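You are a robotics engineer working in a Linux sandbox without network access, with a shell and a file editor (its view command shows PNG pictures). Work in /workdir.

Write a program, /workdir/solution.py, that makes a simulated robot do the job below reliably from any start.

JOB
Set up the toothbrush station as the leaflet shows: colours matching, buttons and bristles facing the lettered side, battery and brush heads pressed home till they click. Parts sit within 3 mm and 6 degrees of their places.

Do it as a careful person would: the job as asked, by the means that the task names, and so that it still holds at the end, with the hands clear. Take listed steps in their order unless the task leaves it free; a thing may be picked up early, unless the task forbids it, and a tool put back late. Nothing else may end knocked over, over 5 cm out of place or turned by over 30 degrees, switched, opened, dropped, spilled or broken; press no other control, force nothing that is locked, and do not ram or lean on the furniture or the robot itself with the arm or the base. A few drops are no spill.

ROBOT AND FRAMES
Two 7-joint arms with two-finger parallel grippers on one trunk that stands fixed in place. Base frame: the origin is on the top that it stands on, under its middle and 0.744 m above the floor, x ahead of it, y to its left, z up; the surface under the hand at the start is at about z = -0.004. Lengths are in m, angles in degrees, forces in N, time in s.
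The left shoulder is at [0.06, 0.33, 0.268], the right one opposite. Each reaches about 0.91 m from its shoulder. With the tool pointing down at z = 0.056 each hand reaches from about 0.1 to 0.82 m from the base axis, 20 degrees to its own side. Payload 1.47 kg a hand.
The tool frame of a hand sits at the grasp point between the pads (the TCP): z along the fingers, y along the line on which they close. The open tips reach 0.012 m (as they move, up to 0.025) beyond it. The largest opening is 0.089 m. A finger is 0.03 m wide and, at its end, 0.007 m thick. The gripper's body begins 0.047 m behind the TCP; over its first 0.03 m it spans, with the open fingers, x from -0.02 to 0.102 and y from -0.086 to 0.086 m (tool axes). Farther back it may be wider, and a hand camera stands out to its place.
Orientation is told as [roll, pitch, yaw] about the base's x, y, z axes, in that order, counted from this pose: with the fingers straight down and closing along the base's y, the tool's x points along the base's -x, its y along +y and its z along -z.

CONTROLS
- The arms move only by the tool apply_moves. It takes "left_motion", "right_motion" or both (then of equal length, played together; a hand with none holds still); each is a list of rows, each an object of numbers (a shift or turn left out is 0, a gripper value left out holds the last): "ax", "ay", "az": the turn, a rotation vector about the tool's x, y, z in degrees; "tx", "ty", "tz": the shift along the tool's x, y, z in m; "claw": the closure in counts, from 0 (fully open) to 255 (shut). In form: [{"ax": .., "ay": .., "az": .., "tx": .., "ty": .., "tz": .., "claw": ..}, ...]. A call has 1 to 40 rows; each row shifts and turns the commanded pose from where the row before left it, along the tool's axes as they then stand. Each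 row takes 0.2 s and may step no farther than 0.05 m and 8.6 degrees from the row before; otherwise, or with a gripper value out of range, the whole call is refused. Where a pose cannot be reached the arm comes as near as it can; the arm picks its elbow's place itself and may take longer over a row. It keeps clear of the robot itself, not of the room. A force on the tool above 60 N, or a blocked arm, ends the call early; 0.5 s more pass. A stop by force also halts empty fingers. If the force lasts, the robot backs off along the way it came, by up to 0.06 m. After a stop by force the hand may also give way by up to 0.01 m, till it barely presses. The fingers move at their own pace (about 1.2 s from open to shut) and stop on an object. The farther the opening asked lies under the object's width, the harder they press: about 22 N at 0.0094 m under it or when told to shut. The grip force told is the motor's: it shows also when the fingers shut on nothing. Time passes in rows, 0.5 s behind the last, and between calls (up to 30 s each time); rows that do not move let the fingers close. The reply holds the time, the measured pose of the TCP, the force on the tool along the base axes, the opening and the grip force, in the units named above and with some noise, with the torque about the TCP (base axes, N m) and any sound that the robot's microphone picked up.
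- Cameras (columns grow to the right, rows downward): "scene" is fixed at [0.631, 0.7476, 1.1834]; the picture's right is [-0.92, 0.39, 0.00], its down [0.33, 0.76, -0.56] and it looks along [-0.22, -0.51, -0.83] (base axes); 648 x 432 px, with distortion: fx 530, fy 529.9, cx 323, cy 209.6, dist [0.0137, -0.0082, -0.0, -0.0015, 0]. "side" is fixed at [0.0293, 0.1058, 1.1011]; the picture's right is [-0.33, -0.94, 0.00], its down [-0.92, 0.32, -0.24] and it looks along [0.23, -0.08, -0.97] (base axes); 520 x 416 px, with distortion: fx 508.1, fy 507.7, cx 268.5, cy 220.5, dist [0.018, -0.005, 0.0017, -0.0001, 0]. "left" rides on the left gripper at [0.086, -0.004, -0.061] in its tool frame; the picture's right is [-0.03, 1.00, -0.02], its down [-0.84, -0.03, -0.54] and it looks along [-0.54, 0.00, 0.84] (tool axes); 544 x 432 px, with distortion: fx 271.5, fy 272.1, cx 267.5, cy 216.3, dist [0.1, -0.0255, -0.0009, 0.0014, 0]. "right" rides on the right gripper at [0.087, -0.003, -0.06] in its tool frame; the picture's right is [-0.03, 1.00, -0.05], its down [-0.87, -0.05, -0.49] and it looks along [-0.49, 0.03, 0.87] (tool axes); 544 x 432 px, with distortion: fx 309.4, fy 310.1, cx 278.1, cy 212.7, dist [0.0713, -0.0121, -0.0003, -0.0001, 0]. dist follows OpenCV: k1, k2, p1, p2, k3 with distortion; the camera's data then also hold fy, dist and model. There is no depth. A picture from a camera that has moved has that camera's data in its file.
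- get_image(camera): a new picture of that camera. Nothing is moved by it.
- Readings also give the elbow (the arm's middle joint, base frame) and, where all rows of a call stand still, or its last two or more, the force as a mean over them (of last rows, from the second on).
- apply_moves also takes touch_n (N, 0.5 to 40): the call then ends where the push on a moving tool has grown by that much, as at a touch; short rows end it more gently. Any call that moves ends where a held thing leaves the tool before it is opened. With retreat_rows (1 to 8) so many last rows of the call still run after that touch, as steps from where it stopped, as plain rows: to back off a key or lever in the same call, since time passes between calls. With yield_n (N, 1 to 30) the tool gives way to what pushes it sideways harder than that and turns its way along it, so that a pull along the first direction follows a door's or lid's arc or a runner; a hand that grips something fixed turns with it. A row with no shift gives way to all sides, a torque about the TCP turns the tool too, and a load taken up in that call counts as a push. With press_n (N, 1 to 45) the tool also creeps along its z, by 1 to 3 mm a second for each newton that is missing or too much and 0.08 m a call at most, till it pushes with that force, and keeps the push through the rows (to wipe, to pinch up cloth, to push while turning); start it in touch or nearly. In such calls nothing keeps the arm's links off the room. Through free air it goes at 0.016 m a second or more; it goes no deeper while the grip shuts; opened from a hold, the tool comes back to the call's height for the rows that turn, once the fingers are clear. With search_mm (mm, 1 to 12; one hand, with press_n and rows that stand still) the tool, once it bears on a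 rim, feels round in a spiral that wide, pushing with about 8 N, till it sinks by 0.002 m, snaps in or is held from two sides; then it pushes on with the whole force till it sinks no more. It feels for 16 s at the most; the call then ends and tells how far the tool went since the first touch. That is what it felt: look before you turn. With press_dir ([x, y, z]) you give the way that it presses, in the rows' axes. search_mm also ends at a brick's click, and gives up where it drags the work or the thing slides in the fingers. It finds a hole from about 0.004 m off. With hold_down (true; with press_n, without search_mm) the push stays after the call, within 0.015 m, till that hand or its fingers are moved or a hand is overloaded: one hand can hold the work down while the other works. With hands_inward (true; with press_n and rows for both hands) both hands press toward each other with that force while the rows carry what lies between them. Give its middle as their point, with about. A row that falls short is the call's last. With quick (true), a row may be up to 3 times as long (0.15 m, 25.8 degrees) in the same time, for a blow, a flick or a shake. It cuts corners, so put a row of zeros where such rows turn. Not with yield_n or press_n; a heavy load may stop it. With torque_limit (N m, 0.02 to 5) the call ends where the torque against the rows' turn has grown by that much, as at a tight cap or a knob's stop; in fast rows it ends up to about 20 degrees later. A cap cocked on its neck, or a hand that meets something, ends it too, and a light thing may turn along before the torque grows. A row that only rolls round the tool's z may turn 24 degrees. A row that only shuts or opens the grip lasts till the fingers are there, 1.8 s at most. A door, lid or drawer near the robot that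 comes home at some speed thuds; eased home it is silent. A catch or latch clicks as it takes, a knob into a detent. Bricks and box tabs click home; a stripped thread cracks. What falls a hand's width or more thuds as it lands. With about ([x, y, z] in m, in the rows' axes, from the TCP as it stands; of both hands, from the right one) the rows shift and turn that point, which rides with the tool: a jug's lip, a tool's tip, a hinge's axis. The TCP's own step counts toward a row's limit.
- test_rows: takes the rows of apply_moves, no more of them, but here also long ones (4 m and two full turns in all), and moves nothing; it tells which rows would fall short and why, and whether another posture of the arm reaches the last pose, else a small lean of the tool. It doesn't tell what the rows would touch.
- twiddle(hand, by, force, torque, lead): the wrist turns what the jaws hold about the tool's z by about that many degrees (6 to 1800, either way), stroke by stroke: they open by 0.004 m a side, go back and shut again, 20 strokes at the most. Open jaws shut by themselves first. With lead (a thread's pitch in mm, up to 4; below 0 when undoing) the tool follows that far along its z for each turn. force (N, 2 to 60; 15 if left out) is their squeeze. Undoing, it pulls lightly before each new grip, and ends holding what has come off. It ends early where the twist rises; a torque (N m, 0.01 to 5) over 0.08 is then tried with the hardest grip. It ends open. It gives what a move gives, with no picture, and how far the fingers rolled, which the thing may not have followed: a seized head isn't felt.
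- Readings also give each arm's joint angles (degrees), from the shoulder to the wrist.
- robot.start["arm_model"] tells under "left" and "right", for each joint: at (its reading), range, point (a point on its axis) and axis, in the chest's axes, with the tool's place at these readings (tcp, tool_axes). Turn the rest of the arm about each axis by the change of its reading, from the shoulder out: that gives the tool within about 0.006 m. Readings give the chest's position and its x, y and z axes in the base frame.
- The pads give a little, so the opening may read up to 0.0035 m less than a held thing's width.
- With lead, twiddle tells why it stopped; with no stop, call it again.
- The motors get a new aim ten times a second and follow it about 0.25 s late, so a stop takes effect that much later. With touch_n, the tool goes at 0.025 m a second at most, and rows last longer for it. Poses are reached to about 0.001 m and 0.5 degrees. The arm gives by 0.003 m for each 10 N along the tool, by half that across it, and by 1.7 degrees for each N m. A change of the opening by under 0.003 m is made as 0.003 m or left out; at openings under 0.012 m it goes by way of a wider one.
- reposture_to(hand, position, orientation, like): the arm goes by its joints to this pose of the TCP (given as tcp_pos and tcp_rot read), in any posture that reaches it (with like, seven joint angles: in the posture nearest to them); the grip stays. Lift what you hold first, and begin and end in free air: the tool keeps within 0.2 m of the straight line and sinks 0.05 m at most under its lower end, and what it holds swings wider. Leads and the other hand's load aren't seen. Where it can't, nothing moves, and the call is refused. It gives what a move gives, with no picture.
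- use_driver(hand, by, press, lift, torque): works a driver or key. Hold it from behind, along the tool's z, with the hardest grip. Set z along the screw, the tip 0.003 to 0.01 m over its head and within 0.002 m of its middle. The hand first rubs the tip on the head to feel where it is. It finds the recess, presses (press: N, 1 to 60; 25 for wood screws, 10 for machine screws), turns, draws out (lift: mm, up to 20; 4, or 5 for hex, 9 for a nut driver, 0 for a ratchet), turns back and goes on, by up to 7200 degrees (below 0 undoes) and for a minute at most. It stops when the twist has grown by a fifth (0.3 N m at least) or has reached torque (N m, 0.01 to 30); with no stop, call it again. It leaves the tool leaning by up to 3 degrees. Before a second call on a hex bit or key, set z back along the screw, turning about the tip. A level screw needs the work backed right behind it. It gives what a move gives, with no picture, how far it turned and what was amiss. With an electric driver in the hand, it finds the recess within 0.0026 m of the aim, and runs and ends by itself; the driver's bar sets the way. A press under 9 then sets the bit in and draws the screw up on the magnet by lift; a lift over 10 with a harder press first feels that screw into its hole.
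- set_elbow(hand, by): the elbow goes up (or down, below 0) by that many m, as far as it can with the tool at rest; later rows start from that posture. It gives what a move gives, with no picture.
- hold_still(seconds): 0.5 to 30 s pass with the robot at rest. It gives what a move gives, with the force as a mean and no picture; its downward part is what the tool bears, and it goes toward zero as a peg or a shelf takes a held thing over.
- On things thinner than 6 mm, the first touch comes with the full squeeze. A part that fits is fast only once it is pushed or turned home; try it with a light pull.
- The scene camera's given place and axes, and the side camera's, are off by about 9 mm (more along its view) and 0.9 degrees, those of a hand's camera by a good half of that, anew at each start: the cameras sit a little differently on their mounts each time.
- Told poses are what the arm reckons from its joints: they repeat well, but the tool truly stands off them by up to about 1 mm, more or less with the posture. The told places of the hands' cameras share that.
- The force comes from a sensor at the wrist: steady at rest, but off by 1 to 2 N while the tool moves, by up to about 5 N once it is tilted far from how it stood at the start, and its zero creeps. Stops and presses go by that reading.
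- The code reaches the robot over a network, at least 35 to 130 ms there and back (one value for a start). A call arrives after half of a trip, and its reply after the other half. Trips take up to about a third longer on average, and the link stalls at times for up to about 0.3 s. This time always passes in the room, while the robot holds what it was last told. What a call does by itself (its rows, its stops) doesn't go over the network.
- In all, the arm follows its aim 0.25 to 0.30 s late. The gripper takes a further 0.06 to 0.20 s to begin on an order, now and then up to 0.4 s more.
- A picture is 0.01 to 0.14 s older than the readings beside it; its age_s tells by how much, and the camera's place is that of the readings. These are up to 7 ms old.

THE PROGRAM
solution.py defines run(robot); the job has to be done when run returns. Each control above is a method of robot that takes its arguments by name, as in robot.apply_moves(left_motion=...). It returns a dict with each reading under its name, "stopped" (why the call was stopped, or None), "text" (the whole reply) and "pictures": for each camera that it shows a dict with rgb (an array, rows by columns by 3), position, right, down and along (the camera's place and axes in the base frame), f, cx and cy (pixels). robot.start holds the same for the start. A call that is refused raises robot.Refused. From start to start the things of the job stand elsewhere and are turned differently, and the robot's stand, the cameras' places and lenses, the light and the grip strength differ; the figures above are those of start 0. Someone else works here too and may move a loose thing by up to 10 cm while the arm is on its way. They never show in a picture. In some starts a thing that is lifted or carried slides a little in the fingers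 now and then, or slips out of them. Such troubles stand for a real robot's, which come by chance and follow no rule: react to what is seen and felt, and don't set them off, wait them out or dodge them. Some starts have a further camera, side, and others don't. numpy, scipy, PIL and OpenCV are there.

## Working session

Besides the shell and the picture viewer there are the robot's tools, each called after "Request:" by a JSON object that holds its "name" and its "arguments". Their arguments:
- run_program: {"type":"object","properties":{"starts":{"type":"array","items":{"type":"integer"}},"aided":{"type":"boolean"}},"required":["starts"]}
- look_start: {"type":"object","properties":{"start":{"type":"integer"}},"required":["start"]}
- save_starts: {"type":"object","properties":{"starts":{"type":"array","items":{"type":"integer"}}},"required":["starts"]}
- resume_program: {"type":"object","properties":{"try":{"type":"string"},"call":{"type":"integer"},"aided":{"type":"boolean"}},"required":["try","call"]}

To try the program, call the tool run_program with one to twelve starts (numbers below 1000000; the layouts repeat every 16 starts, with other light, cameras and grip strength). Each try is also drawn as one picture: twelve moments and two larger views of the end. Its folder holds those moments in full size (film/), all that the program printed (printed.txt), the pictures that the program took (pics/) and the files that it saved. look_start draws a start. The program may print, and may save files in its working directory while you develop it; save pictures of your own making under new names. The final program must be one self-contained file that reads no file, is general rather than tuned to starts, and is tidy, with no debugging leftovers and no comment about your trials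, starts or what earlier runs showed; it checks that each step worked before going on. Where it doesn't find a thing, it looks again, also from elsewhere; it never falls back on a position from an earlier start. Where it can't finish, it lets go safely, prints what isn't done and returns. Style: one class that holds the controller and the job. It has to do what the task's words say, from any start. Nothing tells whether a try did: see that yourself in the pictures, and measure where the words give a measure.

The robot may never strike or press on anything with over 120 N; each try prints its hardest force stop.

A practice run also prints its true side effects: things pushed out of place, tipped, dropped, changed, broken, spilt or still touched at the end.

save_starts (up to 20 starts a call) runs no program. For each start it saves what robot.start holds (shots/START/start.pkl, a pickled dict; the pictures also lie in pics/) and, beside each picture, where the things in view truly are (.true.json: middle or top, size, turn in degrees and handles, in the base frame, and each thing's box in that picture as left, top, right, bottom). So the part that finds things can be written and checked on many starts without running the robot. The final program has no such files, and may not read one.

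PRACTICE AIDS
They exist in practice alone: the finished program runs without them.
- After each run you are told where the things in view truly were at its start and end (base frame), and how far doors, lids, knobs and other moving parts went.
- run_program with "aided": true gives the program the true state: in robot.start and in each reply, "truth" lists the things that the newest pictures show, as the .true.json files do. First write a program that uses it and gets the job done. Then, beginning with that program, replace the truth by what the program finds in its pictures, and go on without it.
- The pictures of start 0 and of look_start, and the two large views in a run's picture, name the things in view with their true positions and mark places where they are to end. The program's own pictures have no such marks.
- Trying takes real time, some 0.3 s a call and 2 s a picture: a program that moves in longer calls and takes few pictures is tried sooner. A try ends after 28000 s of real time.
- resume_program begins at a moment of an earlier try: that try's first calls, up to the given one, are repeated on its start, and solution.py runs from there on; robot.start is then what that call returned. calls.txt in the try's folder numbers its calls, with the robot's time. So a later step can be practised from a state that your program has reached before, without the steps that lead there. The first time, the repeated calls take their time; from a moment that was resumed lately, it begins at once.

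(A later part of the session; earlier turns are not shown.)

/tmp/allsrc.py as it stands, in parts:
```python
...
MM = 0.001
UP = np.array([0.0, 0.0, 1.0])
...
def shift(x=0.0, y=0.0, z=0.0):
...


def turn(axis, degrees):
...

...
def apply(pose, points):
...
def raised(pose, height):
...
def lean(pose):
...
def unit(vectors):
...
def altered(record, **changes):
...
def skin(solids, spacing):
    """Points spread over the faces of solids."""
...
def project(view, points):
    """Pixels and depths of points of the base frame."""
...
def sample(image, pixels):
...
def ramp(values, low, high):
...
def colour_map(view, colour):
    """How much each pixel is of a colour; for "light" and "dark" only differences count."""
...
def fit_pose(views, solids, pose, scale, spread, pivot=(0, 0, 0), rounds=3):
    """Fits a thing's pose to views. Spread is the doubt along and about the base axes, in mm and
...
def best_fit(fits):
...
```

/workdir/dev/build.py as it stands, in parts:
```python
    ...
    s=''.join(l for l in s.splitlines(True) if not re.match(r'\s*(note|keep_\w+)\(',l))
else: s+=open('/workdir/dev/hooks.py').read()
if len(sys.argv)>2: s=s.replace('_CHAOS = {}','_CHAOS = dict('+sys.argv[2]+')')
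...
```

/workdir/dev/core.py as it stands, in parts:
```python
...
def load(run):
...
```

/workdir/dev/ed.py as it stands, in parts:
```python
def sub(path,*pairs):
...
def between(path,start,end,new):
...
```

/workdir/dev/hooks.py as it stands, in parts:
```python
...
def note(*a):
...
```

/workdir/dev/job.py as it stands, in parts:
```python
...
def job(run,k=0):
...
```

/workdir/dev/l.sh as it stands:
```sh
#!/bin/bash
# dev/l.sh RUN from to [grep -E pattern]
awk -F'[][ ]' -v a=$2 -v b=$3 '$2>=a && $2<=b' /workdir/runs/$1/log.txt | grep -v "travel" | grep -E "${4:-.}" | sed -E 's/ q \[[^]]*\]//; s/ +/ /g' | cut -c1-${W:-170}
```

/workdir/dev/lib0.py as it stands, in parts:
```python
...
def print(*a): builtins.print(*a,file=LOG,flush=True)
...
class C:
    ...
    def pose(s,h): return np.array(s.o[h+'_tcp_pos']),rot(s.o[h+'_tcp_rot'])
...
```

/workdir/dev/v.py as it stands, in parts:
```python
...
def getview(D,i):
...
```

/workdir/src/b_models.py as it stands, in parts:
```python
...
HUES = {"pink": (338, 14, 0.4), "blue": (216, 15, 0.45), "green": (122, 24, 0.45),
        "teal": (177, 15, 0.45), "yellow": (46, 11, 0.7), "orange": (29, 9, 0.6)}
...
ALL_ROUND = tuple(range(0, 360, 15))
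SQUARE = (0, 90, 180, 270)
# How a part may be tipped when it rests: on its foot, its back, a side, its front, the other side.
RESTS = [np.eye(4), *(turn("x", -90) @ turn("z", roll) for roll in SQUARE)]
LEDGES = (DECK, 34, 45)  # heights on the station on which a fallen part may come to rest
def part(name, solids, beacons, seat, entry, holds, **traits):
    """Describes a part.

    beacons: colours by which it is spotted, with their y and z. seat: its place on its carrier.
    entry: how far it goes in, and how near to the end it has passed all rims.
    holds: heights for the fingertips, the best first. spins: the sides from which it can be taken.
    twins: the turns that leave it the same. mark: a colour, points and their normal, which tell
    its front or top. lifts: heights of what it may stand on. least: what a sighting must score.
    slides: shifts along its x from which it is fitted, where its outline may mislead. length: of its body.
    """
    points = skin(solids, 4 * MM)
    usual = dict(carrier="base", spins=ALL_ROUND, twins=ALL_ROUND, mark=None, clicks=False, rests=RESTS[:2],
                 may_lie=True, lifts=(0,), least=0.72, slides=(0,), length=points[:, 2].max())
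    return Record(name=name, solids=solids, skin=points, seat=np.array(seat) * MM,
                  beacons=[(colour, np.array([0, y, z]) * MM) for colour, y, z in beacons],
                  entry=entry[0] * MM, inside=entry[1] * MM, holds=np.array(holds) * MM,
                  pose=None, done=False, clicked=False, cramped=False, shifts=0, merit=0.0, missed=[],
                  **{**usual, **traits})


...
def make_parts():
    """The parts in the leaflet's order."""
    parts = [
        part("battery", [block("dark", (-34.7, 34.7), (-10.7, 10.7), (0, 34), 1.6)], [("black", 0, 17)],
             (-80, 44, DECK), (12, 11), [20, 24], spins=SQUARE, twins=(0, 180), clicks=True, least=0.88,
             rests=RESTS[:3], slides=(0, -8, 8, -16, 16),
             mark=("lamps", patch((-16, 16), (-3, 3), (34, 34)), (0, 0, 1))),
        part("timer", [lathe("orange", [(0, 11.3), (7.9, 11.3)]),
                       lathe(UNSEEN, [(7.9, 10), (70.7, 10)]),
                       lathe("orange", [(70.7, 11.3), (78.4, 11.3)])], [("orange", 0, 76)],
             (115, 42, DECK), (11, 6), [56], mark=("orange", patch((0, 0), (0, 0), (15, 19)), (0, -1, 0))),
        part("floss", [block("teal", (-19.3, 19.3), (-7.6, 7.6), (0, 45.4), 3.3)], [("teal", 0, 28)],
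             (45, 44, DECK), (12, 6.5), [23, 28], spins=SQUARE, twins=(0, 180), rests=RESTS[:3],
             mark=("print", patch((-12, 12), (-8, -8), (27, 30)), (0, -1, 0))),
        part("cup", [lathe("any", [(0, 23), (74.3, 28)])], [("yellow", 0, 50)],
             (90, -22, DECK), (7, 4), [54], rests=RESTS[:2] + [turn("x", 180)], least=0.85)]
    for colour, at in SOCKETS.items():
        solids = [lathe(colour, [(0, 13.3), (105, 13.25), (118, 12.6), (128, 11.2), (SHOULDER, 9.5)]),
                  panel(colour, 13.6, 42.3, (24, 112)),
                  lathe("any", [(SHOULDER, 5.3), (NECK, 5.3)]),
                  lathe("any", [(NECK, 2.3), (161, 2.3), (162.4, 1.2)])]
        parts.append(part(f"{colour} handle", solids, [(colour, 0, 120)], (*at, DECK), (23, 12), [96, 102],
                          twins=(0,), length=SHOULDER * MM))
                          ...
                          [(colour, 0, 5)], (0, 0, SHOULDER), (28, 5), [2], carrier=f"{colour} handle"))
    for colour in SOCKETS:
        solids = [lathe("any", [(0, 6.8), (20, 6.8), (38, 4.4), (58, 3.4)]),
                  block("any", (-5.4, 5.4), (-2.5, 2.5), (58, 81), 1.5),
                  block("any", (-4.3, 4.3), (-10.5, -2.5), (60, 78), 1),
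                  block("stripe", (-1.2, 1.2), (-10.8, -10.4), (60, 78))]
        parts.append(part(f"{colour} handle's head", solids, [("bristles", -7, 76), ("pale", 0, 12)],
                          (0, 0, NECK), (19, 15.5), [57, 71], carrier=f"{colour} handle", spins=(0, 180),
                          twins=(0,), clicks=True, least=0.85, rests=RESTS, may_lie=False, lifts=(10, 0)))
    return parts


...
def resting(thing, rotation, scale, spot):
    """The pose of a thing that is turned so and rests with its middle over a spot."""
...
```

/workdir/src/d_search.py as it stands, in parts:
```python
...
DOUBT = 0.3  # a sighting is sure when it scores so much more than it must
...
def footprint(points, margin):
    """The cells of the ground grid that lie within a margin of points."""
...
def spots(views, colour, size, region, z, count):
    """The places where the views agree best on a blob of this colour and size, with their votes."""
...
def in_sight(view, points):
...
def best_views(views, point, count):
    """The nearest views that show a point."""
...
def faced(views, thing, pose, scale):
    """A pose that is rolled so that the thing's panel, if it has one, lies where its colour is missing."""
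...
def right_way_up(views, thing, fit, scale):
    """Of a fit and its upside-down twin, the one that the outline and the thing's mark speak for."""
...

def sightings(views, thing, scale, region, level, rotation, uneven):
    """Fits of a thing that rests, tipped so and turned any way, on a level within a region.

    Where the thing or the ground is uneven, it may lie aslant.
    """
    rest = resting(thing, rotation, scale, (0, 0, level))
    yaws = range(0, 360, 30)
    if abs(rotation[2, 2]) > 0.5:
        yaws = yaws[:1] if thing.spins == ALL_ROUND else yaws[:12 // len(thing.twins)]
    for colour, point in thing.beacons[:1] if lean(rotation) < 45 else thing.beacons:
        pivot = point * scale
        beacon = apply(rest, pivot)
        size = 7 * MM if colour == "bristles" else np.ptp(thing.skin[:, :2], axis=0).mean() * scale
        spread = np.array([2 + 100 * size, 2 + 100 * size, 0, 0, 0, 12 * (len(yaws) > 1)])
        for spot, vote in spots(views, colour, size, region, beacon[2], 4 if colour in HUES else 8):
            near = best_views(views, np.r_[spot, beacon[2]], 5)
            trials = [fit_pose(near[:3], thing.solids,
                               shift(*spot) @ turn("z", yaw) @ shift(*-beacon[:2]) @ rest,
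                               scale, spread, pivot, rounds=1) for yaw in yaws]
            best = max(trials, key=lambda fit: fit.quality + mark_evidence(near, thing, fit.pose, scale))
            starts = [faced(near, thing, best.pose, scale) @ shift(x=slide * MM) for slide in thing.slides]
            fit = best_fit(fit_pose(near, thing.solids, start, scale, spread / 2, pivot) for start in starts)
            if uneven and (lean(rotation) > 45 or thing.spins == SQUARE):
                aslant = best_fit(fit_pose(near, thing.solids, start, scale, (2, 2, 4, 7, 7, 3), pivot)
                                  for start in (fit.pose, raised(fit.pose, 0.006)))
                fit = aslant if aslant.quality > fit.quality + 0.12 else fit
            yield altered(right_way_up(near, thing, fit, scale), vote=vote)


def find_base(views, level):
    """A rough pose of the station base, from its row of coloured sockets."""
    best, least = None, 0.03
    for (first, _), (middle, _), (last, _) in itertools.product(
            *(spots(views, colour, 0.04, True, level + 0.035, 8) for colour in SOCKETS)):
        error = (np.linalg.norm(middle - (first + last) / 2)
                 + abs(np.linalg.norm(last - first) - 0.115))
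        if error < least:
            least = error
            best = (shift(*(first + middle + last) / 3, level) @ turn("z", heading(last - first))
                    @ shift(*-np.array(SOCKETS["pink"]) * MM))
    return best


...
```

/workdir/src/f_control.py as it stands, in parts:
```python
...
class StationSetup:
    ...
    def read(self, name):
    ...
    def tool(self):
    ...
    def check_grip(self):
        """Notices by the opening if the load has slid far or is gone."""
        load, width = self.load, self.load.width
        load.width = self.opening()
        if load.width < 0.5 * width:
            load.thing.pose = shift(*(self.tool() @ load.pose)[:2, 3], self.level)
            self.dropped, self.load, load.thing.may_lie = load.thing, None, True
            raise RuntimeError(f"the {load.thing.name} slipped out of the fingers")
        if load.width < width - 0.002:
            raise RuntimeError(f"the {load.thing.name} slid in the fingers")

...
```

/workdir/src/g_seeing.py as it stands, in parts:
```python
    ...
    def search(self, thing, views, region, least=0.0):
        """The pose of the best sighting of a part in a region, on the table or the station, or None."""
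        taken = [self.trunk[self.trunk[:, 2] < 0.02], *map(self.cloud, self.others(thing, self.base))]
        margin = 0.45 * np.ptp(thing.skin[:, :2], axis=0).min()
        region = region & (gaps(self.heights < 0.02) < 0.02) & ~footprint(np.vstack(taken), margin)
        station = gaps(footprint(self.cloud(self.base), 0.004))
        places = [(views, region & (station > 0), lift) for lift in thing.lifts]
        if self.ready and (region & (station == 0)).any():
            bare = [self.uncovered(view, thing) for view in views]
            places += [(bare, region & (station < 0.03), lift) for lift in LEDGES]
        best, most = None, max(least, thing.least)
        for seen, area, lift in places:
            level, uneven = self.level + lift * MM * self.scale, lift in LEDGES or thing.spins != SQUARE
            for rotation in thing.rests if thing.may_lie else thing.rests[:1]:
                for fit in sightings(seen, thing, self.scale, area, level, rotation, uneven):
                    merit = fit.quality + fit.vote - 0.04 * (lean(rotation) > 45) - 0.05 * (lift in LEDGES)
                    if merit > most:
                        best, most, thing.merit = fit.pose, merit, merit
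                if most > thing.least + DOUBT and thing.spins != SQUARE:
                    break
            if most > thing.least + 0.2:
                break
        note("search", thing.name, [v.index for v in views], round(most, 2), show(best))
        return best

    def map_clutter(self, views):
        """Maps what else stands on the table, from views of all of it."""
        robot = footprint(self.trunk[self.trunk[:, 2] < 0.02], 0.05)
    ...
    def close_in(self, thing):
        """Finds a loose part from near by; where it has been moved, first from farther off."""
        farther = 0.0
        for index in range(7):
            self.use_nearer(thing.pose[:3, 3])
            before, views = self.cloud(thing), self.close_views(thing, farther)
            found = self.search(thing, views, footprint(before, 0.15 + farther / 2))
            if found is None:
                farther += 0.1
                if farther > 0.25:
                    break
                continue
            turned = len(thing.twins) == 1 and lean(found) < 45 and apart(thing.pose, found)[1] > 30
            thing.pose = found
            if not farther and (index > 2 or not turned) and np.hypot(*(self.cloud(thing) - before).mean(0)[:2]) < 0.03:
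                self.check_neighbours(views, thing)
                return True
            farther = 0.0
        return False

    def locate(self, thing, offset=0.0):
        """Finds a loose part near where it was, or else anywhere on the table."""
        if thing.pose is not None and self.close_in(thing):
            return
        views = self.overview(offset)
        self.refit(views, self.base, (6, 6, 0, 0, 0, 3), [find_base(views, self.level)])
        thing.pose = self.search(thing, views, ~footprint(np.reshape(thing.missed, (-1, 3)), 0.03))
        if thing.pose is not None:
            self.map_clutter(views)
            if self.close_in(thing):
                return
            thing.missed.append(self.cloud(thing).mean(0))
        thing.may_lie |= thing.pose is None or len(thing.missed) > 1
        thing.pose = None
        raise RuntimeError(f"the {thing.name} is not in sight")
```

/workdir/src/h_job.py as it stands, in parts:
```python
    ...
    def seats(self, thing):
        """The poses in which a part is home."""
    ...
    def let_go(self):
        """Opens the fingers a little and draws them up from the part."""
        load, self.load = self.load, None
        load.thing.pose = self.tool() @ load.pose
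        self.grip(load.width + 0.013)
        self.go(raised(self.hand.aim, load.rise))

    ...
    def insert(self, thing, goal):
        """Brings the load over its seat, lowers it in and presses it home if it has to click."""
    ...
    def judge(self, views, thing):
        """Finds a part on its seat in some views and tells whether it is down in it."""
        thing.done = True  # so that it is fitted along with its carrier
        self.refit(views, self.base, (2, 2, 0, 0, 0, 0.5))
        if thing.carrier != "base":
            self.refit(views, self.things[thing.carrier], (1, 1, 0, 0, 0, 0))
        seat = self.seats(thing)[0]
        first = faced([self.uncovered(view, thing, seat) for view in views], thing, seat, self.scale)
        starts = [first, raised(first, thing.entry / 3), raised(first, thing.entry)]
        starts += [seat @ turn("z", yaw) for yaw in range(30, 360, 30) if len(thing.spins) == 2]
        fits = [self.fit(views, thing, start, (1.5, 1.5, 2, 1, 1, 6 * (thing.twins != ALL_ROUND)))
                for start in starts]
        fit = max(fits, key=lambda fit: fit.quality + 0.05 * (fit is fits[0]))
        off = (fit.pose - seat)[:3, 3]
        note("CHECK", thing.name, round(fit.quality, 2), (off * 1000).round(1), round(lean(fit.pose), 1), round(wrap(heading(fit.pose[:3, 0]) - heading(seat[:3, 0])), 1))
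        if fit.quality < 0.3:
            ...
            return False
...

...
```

View /workdir/viz/v.png

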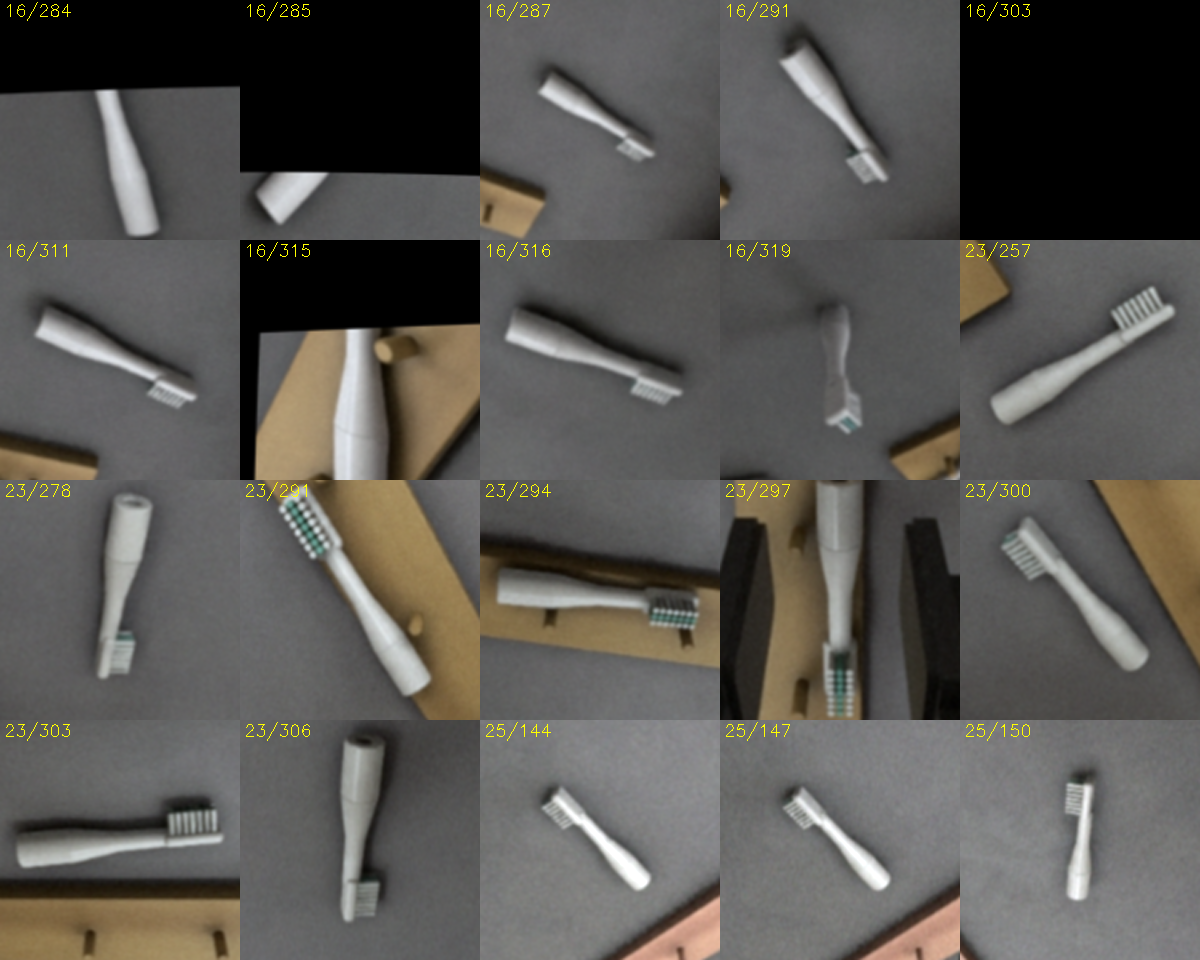

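```bash
cd /workdir && (W=130 dev/l.sh 016_start23 752 1200 "truth .*collar|search \w+ collar|PLAN|gripped|TROUB|CHECK"; echo;  W=130 dev/l.sh 016_start16 1124 1420 "truth .*collar|search \w+ collar|PLAN|TROUB") | sed -E 's/ (brush )?collar//; s/\[([0-9]+), [0-9, ]+\]/v\1/; s/^\[([0-9]+) [0-9]+\]/\1/' | tr '\n' '|'
```

```text
759 truth blue [0.553, -0.06, 0.006] -29.0 90|763 CHECK blue 0.23 [-0.1 0. -0. ] 0.0 0.0|771 CHECK blue 0.23 [ 0. 0.1 -0. ] 0.0 -0.0|779 search blue v135 1.25 [ 0.5515 -0.0631 0.0055] yaw -30.5 lean 90.0|787 search blue v137 1.4 [ 0.5549 -0.0568 0.0055] yaw 151.7 lean 90.0|813 CHECK timer 0.81 [-0.3 -0.4 0.3] 0.1 0.0|821 CHECK floss 0.57 [ 0. -0.1 -0.7] 0.7 -0.9|829 CHECK cup 0.8 [-0.4 0.4 -0. ] 0.1 0.0|837 CHECK blue handle 0.66 [ 0.2 -0.1 -0.5] 0.1 0.6|845 CHECK pink handle 0.65 [-0.4 -0.4 -0.4] 0.2 -1.2|853 CHECK green handle 0.53 [ 0.4 0.6 -0.3] 0.2 -0.5|861 search blue v154 1.31 [ 0.5511 -0.0632 0.0055] yaw -31.6 lean 90.0|863 PLAN blue cost 13.5 pitch 42 spin 0 open 0.027 [0.4818 0.0767 0.0055] yaw 28.4 lean 90.0|869 gripped 0.0177 0.017|874 truth blue [0.48, 0.08, 0.052] 31.0 90|883 truth blue [0.479, 0.079, 0.006] 31.0 90|887 search blue v158 1.38 [0.4813 0.0757 0.0055] yaw 32.3 lean 90.0|889 PLAN blue cost 6.1 pitch -36 spin 0 open 0.036 [ 0.2 0.08 -0.0034] yaw 112.3 lean 0.0|895 gripped 0.0177 0.0178|900 truth blue [0.2, 0.08, 0.045] 127.0 180|911 truth blue [0.196, 0.085, 0.006] 177.0 90|917 search blue v162 1.41 [0.1963 0.0887 0.0055] yaw 177.8 lean 90.0|919 PLAN blue cost 0.9 pitch 0 spin 0 open 0.036 [0.4177 0.1829 0.0055] yaw -142.2 lean 90.0|925 gripped 0.0177 0.0181|930 truth blue [0.42, 0.18, 0.051] -142.0 90|939 truth blue [0.417, 0.177, 0.006] -143.0 90|943 search blue v166 1.45 [0.4152 0.1804 0.0055] yaw -141.9 lean 90.0|945 PLAN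 blue cost 6.9 pitch -36 spin -179 open 0.036 [ 0.18 0.12 -0.0034] yaw 98.1 lean 0.0|951 gripped 0.0177 0.0181|956 truth blue [0.18, 0.12, 0.045] -177.0 0|965 truth blue [0.176, 0.119, 0.006] -176.0 90|971 search blue v170 1.5 [0.1763 0.1148 0.0055] yaw 4.5 lean 90.0|973 PLAN blue cost 1.4 pitch -15 spin 0 open 0.036 [0.477 0.0978 0.0055] yaw -55.5 lean 90.0|979 gripped 0.0177 0.0181|984 truth blue [0.48, 0.1, 0.051] 125.0 90|993 truth blue [0.477, 0.102, 0.006] 125.0 90|997 search blue v174 1.47 [0.48 0.1041 0.0055] yaw 123.7 lean 90.0|999 PLAN blue cost 7.6 pitch -36 spin 0 open 0.036 [ 0.1799 0.12 -0.0034] yaw 103.7 lean 0.0|1005 gripped 0.0177 0.0181|1010 truth blue [0.179, 0.121, 0.045] 154.0 180|1021 truth blue [0.182, 0.116, 0.001] 149.0 180|1025 search blue v178 1.3 [ 0.1824 0.1161 -0.0034] yaw -0.0 lean 0.0|1027 PLAN blue cost 3.0 pitch -15 spin 30 open 0.036 [ 0.3858 -0.0663 0.1462] yaw 11.8 lean 0.0|1035 gripped 0.0177 0.0181|1040 truth blue [0.385, -0.067, 0.188] 161.0 180|1049 truth blue [0.386, -0.066, 0.151] 161.0 180|1053 CHECK blue 0.91 [ 0.3 0. -0.1] 0.0 0.0|1061 search pink v184 1.29 [ 0.309 0.0869 -0.0034] yaw 0.0 lean 0.0|1063 PLAN pink cost 0.6 pitch 0 spin 75 open 0.036 [ 0.3283 -0.0631 0.1462] yaw -18.2 lean 0.0|1071 gripped 0.0177 0.0178|1083 truth pink [0.328, -0.024, 0.022] 98.0 0|1087 CHECK pink 0.21 [-0.1 0.4 -0. ] 0.0 0.0|1095 CHECK pink 0.23 [-0.1 0.5 -0.1] 0.0 0.0|1103 search pink v191 1.13 [ 0.3285 -0.0242 0.0177] yaw -0.0 lean 0.0|1111 search pink v193 1.02 [ 0.3286 -0.0241 0.0177] yaw -0.0 lean 0.0|1113 PLAN pink cost 9.7 pitch -30 spin -180 open 0.036 [ 0.38 0.1001 -0.0034] yaw -100.0 lean 0.0|1121 gripped 0.0177 0.0181|1126 truth pink [0.379, 0.1, 0.045] -1.0 0|1135 truth pink [0.38, 0.1, 0.001] -1.0 0|1139 search pink v197 1.18 [ 0.3803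 0.1005 -0.0034] yaw -0.0 lean 0.0|1166 CHECK timer 0.8 [-0.2 -0.4 0.2] 0.1 0.0|1174 CHECK floss 0.59 [-0.2 0.2 -0.1] 0.8 -0.9|1182 CHECK cup 0.8 [-0.2 0.5 0. ] 0.1 -0.0|1190 CHECK blue handle 0.66 [ 0.1 -0. -0.5] 0.1 0.7|1198 CHECK pink handle 0.65 [-0.6 0.1 -0.1] 0.2 -1.3||1137 search blue v196 0.91 [ 0.3941 0.2111 -0.003 ] yaw -0.0 lean 0.0|1145 search blue v198 1.21 [ 0.3942 0.2107 -0.003 ] yaw 0.0 lean 0.0|1217 search blue v215 1.26 [ 0.3943 0.2112 -0.003 ] yaw -0.0 lean 0.0|1219 PLAN blue cost 0.7 pitch 0 spin 45 open 0.035 [0.4083 0.0851 0.1436] yaw -8.7 lean 0.0|1232 truth blue [0.408, 0.086, 0.185] -134.0 180|1241 truth blue [0.409, 0.084, 0.148] -134.0 180|1253 search pink v221 1.29 [ 0.3704 0.2441 -0.003 ] yaw 0.0 lean 0.0|1255 PLAN pink cost 0.7 pitch 0 spin 60 open 0.035 [0.3565 0.1075 0.1436] yaw -23.8 lean 0.0|1268 truth pink [0.357, 0.106, 0.184] -73.0 0|1277 truth pink [0.357, 0.106, 0.148] -73.0 0|1289 search green v227 1.28 [ 0.4912 0.4223 -0.003 ] yaw -0.0 lean 0.0|1291 PLAN green cost 0.6 pitch 0 spin -135 open 0.035 [0.3053 0.1299 0.1436] yaw -53.8 lean 0.0|1313 search green v230 1.24 [ 0.4898 0.287 -0.003 ] yaw -0.0 lean 0.0|1323 search green v232 1.12 [ 0.4902 0.2872 -0.003 ] yaw 0.0 lean 0.0|1393 search green v249 1.13 [ 0.49 0.287 -0.003] yaw -0.0 lean 0.0|1395 PLAN green cost 0.6 pitch 0 spin -150 open 0.035 [0.3057 0.1298 0.1436] yaw -38.7 lean 0.0|1408 truth green [0.306, 0.128, 0.185] 90.0 180|1417 truth green [0.306, 0.129, 0.148] 92.0 180|
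```

```bash
cd /workdir && for k in battery timer floss cup "handle" collar "head"; do echo -n "$k: "; grep -hE "CHECK ([a-z]+ )?(handle's )?$k [0-9]" runs/01[2356]*/log.txt | sed -E "s/.*$k ([0-9.]+) .*/\1/" | sort -n | awk '{a[NR]=$1}END{for(i=1;i<=NR&&i<=16;i++)printf "%s ",a[i]; print "... med",a[int(NR/2)],"n",NR}'; done
```

```text
battery: 0.4 0.41 0.43 0.45 0.45 0.48 0.48 0.5 0.56 0.61 0.64 0.64 0.68 0.7 0.7 0.7 ... med 0.72 n 39
timer: 0.03 0.11 0.61 0.65 0.65 0.66 0.67 0.67 0.68 0.68 0.69 0.7 0.7 0.7 0.7 0.7 ... med 0.77 n 75
floss: 0.44 0.44 0.46 0.47 0.48 0.49 0.5 0.5 0.52 0.53 0.53 0.53 0.54 0.56 0.56 0.56 ... med 0.62 n 69
cup: 0.24 0.24 0.76 0.76 0.77 0.79 0.8 0.8 0.8 0.81 0.81 0.81 0.81 0.82 0.82 0.82 ... med 0.86 n 68
handle: 0.47 0.48 0.48 0.48 0.51 0.51 0.52 0.52 0.52 0.52 0.52 0.53 0.53 0.53 0.53 0.53 ... med 0.66 n 160
collar: 0.21 0.23 0.23 0.23 0.23 0.23 0.55 0.66 0.67 0.67 0.71 0.72 0.73 0.76 0.76 0.77 ... med 0.84 n 58
head: 0.61 0.61 0.62 0.64 0.64 0.64 0.65 0.65 0.68 0.68 0.69 0.69 0.69 0.69 0.7 0.73 ... med 0.81 n 44
```

```bash
cd /workdir && cat > /tmp/e1.py <<'E'
import sys; sys.path.insert(0,'/workdir/dev')
from ed import *
between('src/d_search.py','def sightings(','def find_base(','''def standing_out(views, thing, pose, scale):
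    """From 0 to 1: how clearly a slim thing that lies at this pose is lighter than all round it."""
    axis = apply(pose, np.outer(np.linspace(-0.12, 1.12, 21), UP) * thing.length * scale)
    side, amounts = 0.012 * unit(np.cross(pose[:3, 2], UP)), []
    for view in (view for view in views if in_sight(view, axis[2:-2]).all()):
        middle, *beside = sample(colour_map(view, "light"), project(view, axis + np.array([[0 * side], [side], [-side]]))[0])
        outside = sorted([middle[0], middle[-1], *np.median(beside, axis=1)])
        amounts.append(ramp(np.percentile(middle[3:-3], 25) - np.mean(outside[2:]), 0, 1.5))
    return sum(amounts) / (len(amounts) + 0.3)


def sightings(views, thing, scale, region, level, rotation, uneven):
    """Fits of a thing that rests, tipped so and turned any way, on a level within a region.

    Where the thing or the ground is uneven, it may lie aslant.
    """
    rest, lying = resting(thing, rotation, scale, (0, 0, level)), lean(rotation) > 45
    yaws = range(0, 360, 30)
    if abs(rotation[2, 2]) > 0.5:
        yaws = yaws[:1] if thing.spins == ALL_ROUND else yaws[:12 // len(thing.twins)]
    variants = [np.eye(4), *(thing.variants if lying or thing.spins == SQUARE else ())]
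    colour, point = thing.beacons[-1 if lying else 0]
    pivot = point * scale
    beacon = apply(rest, pivot)
    size = 7 * MM if colour == "bristles" else np.ptp(thing.skin[:, :2], axis=0).mean() * scale
    spread = np.array([2 + 100 * size, 2 + 100 * size, 0, 0, 0, 12 * (len(yaws) > 1 or len(thing.twins) == 1)])
    for spot, vote in spots(views, colour, size, region, beacon[2], 4 if colour in HUES else 8):
        near = best_views(views, np.r_[spot, beacon[2]], 5)
        best = best_fit(fit_pose(near[:3], thing.solids, shift(*spot) @ turn("z", yaw) @ shift(*-beacon[:2]) @ rest,
                                 scale, spread, pivot, rounds=1) for yaw in yaws)
        start = faced(near, thing, best.pose, scale)
        fit = best_fit(fit_pose(near, thing.solids, start @ variant, scale, spread / 2, pivot)
                       for variant in (variants if best.quality > 0.25 else variants[:1]))
        if uneven and fit.quality > 0.25:
            aslant = best_fit(fit_pose(near, thing.solids, start, scale, (2, 2, 4, 7, 7, 3), pivot)
                              for start in (fit.pose, raised(fit.pose, 0.006)))
            fit = aslant if aslant.quality > fit.quality + 0.12 else fit
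        fit = right_way_up(near, thing, fit, scale)
        yield altered(fit, vote=0.6 * standing_out(near, thing, fit.pose, scale) if colour == "pale" else vote)


''')
sub('src/b_models.py','''may_lie=True, lifts=(0,), least=0.72, slides=(0,), length''','''lifts=(0,), least=0.72, variants=(), length''',
'''    slides: shifts along its x from which it is fitted, where its outline may mislead. length: of its body.''','''    variants: changes of its pose that leave its outline much alike. length: that of its body.''',
'''cramped=False, shifts''','''cramped=False, fell=False, shifts''',
'''slides=(0, -8, 8, -16, 16),''','''variants=[shift(x=x * MM) for x in (-16, -8, 8, 16)],''',
'''twins=(0, 180), rests=RESTS[:3],
''','''twins=(0, 180), rests=RESTS[:3],
             variants=[shift(-0.0227, 0, 0.0227) @ turn("y", 90)],
''',
'''least=0.85, rests=RESTS, may_lie=False, lifts=(10, 0)))''','''least=0.85, rests=RESTS[::2], lifts=(10, 0),
                          variants=[turn("z", roll) for roll in (-90, -30, 30, 90, 150, 180, 210)]))''',
'''on its foot, its back, a side, its front, the other side.
RESTS = [np.eye(4), *(turn("x", -90) @ turn("z", roll) for roll in SQUARE)]''','''on its foot, its back or a side.
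RESTS = [np.eye(4), turn("x", -90), turn("x", -90) @ turn("z", 90)]''',
'''SQUARE = (0, 90, 180, 270)
''','''SQUARE = (0, 90, 180, 270)
OPPOSITE = (0, 180)
''')
s=open('/workdir/src/b_models.py').read().replace('=(0, 180)','=OPPOSITE');open('/workdir/src/b_models.py','w').write(s)
between('src/g_seeing.py','''        best, most = None, max(least, thing.least)''','''        note("search"''','''        best, most = None, max(least, thing.least)
        was_sure = thing.pose is not None and thing.merit > thing.least + DOUBT
        for seen, area, lift in places:
            if lift in LEDGES and most > thing.least + DOUBT:
                break
            for rotation in thing.rests:
                level, lying = self.level + lift * MM * self.scale, lean(rotation) > 45
                uneven = lift in LEDGES or (lying and thing.spins != SQUARE)
                for fit in sightings(seen, thing, self.scale, area, level, rotation, uneven):
                    merit = fit.quality + fit.vote - 0.04 * lying - 0.05 * (lift in LEDGES)
                    merit += 0.15 * (was_sure and np.hypot(*apply(fit.pose - thing.pose, thing.skin.mean(0))[:2]) < 0.025)
                    if merit > most:
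                        best, most, thing.merit = fit.pose, merit, merit
                stands = thing.spins == OPPOSITE or (thing.spins == ALL_ROUND and most > thing.least + 1.5 * DOUBT)
                if stands and not thing.fell:
                    break
''')
sub('src/g_seeing.py','''                farther += 0.1
''','''                farther, thing.fell = farther + 0.1, thing.fell or thing.merit > thing.least + DOUBT
''','''        thing.may_lie |= thing.pose is None or len(thing.missed) > 1
        thing.pose = None
''','''        thing.pose, thing.fell = None, True
''')
sub('src/f_control.py','load.thing.may_lie','load.thing.fell')
sub('src/h_job.py','''        load.thing.pose = self.tool() @ load.pose
''','''        load.thing.pose, load.thing.merit = self.tool() @ load.pose, np.inf
''','len(thing.spins) == 2','thing.spins == OPPOSITE')
E
python /tmp/e1.py; cd dev; cat > t45.py <<'E'
# redo logged close searches for heads, with lying allowed; distance to the nearest true head
from job import *
import os,re
core.note=lambda *a:None
n=0;t0=time.time()
for run,first,step in (('016_start16',277,2),('016_start23',250,1),('016_start25',140,1)):
    d='/workdir/runs/'+run;J,D=job(run,-1);J.ready=True;out=[]
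    for t in J.parts[:-3]: t.pose=J.seats(t)[0];t.done=True
    for t in J.parts[-3:]: t.pose=None;t.fell=True;t.done=False
    L=sorted({(int(m[1]),int(m[2])) for m in re.finditer(r"search \w+ handle's head \[(\d+), (\d+)\]",open(d+'/log.txt').read()) if int(m[1])>=first})[::step]
    for ids in L:
        V=[getview(D,i) for i in ids];T=[x for i in range(ids[0]-6,min(ids[1]+3,len(D['views']))) for x in D['views'][i]['truth'] if 'head' in x['name']]
        ray=V[0].tool[:3,:3]@turn('y',-28)[:3,2];c=V[0].pose[:3,3]+ray*(0.02-V[0].pose[2,3])/ray[2]
        p=J.search(t,V,footprint(c[None],0.16));n+=1
        if p is None: out.append(f"{ids[0]}:None");continue
        m=apply(p,np.array([0,-.002,.0405])*J.scale);x=min(T,key=lambda x:np.linalg.norm(m-x['centre'])) if T else dict(centre=np.zeros(3),tilt=0)
        out.append(f"{ids[0]}:{np.linalg.norm(m-x['centre'])*1e3:.0f}mm/{t.merit:.2f}/{lean(p):.0f}({x['tilt']})")
    print(run,*out,flush=True)
print(n,time.time()-t0)
E
python t45.py & python t41.py '016*[67]' 'floss'; wait
```

```text
016_start16 58:0mm-1 61:1mm+1L 63:0mm-0L 70:0mm-0L 74:0mm+0LFLIP 77:1mm+0L 80:0mm+1L 83:1mm+0LFLIP 86:1mm-0L 90:0mm+0L 94:0mm+2
016_start17 44:1mm+0 47:None 49:1mm-1L 51:1mm+0L 58:1mm-0LFLIP 61:1mm-0LFLIP 64:1mm-0LFLIP 67:1mm-0LFLIP 70:1mm-0LFLIP 73:1mm-0LFLIP 76:1mm-0L 79:1mm-0LFLIP 82:1mm-0L 85:1mm-0L 88:1mm-0LFLIP 91:1mm-0LFLIP 94:1mm-0L 98:0mm+0LFLIP 102:0mm-0LFLIP 105:0mm-0LFLIP 108:1mm-0L
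32 23.649463415145874
016_start16 277:1mm/1.23/90(91) 281:2mm/1.18/90(91) 286:2mm/1.27/92(91) 290:3mm/1.26/90(91) 294:3mm/1.21/91(91) 298:2mm/1.29/92(91) 302:1mm/1.27/90(91) 307:1mm/1.33/93(94) 311:2mm/1.26/91(91) 319:1mm/0.86/0(0) 323:None 327:None 331:None 335:None 339:2mm/1.08/0(0) 351:2mm/1.23/90(94) 357:4mm/1.20/93(94) 363:4mm/1.14/94(94) 369:2mm/1.15/90(94) 375:1mm/1.21/94(94) 382:1mm/0.90/0(0) 386:1mm/0.95/0(0) 390:None 394:2mm/1.15/0(0) 406:None 410:None 414:None 418:None
016_start23 252:1mm/1.11/0(0) 255:3mm/1.24/90(91) 257:1mm/1.24/90(91) 274:20mm/0.91/0(0) 278:4mm/1.14/90(91) 282:1mm/1.04/0(0) 288:1mm/1.03/0(0) 291:4mm/1.35/93(94) 293:2mm/0.94/93(94) 295:6mm/0.93/94(94) 298:1mm/1.30/92(91) 300:1mm/1.26/90(91) 302:1mm/1.13/90(91) 306:2mm/0.92/90(91) 310:1mm/1.08/0(0)
016_start25 142:2mm/1.33/90(91) 144:2mm/1.24/90(91) 146:3mm/1.26/90(91) 150:2mm/1.21/90(91) 154:2mm/1.06/0(0)
48 526.0159242153168
```

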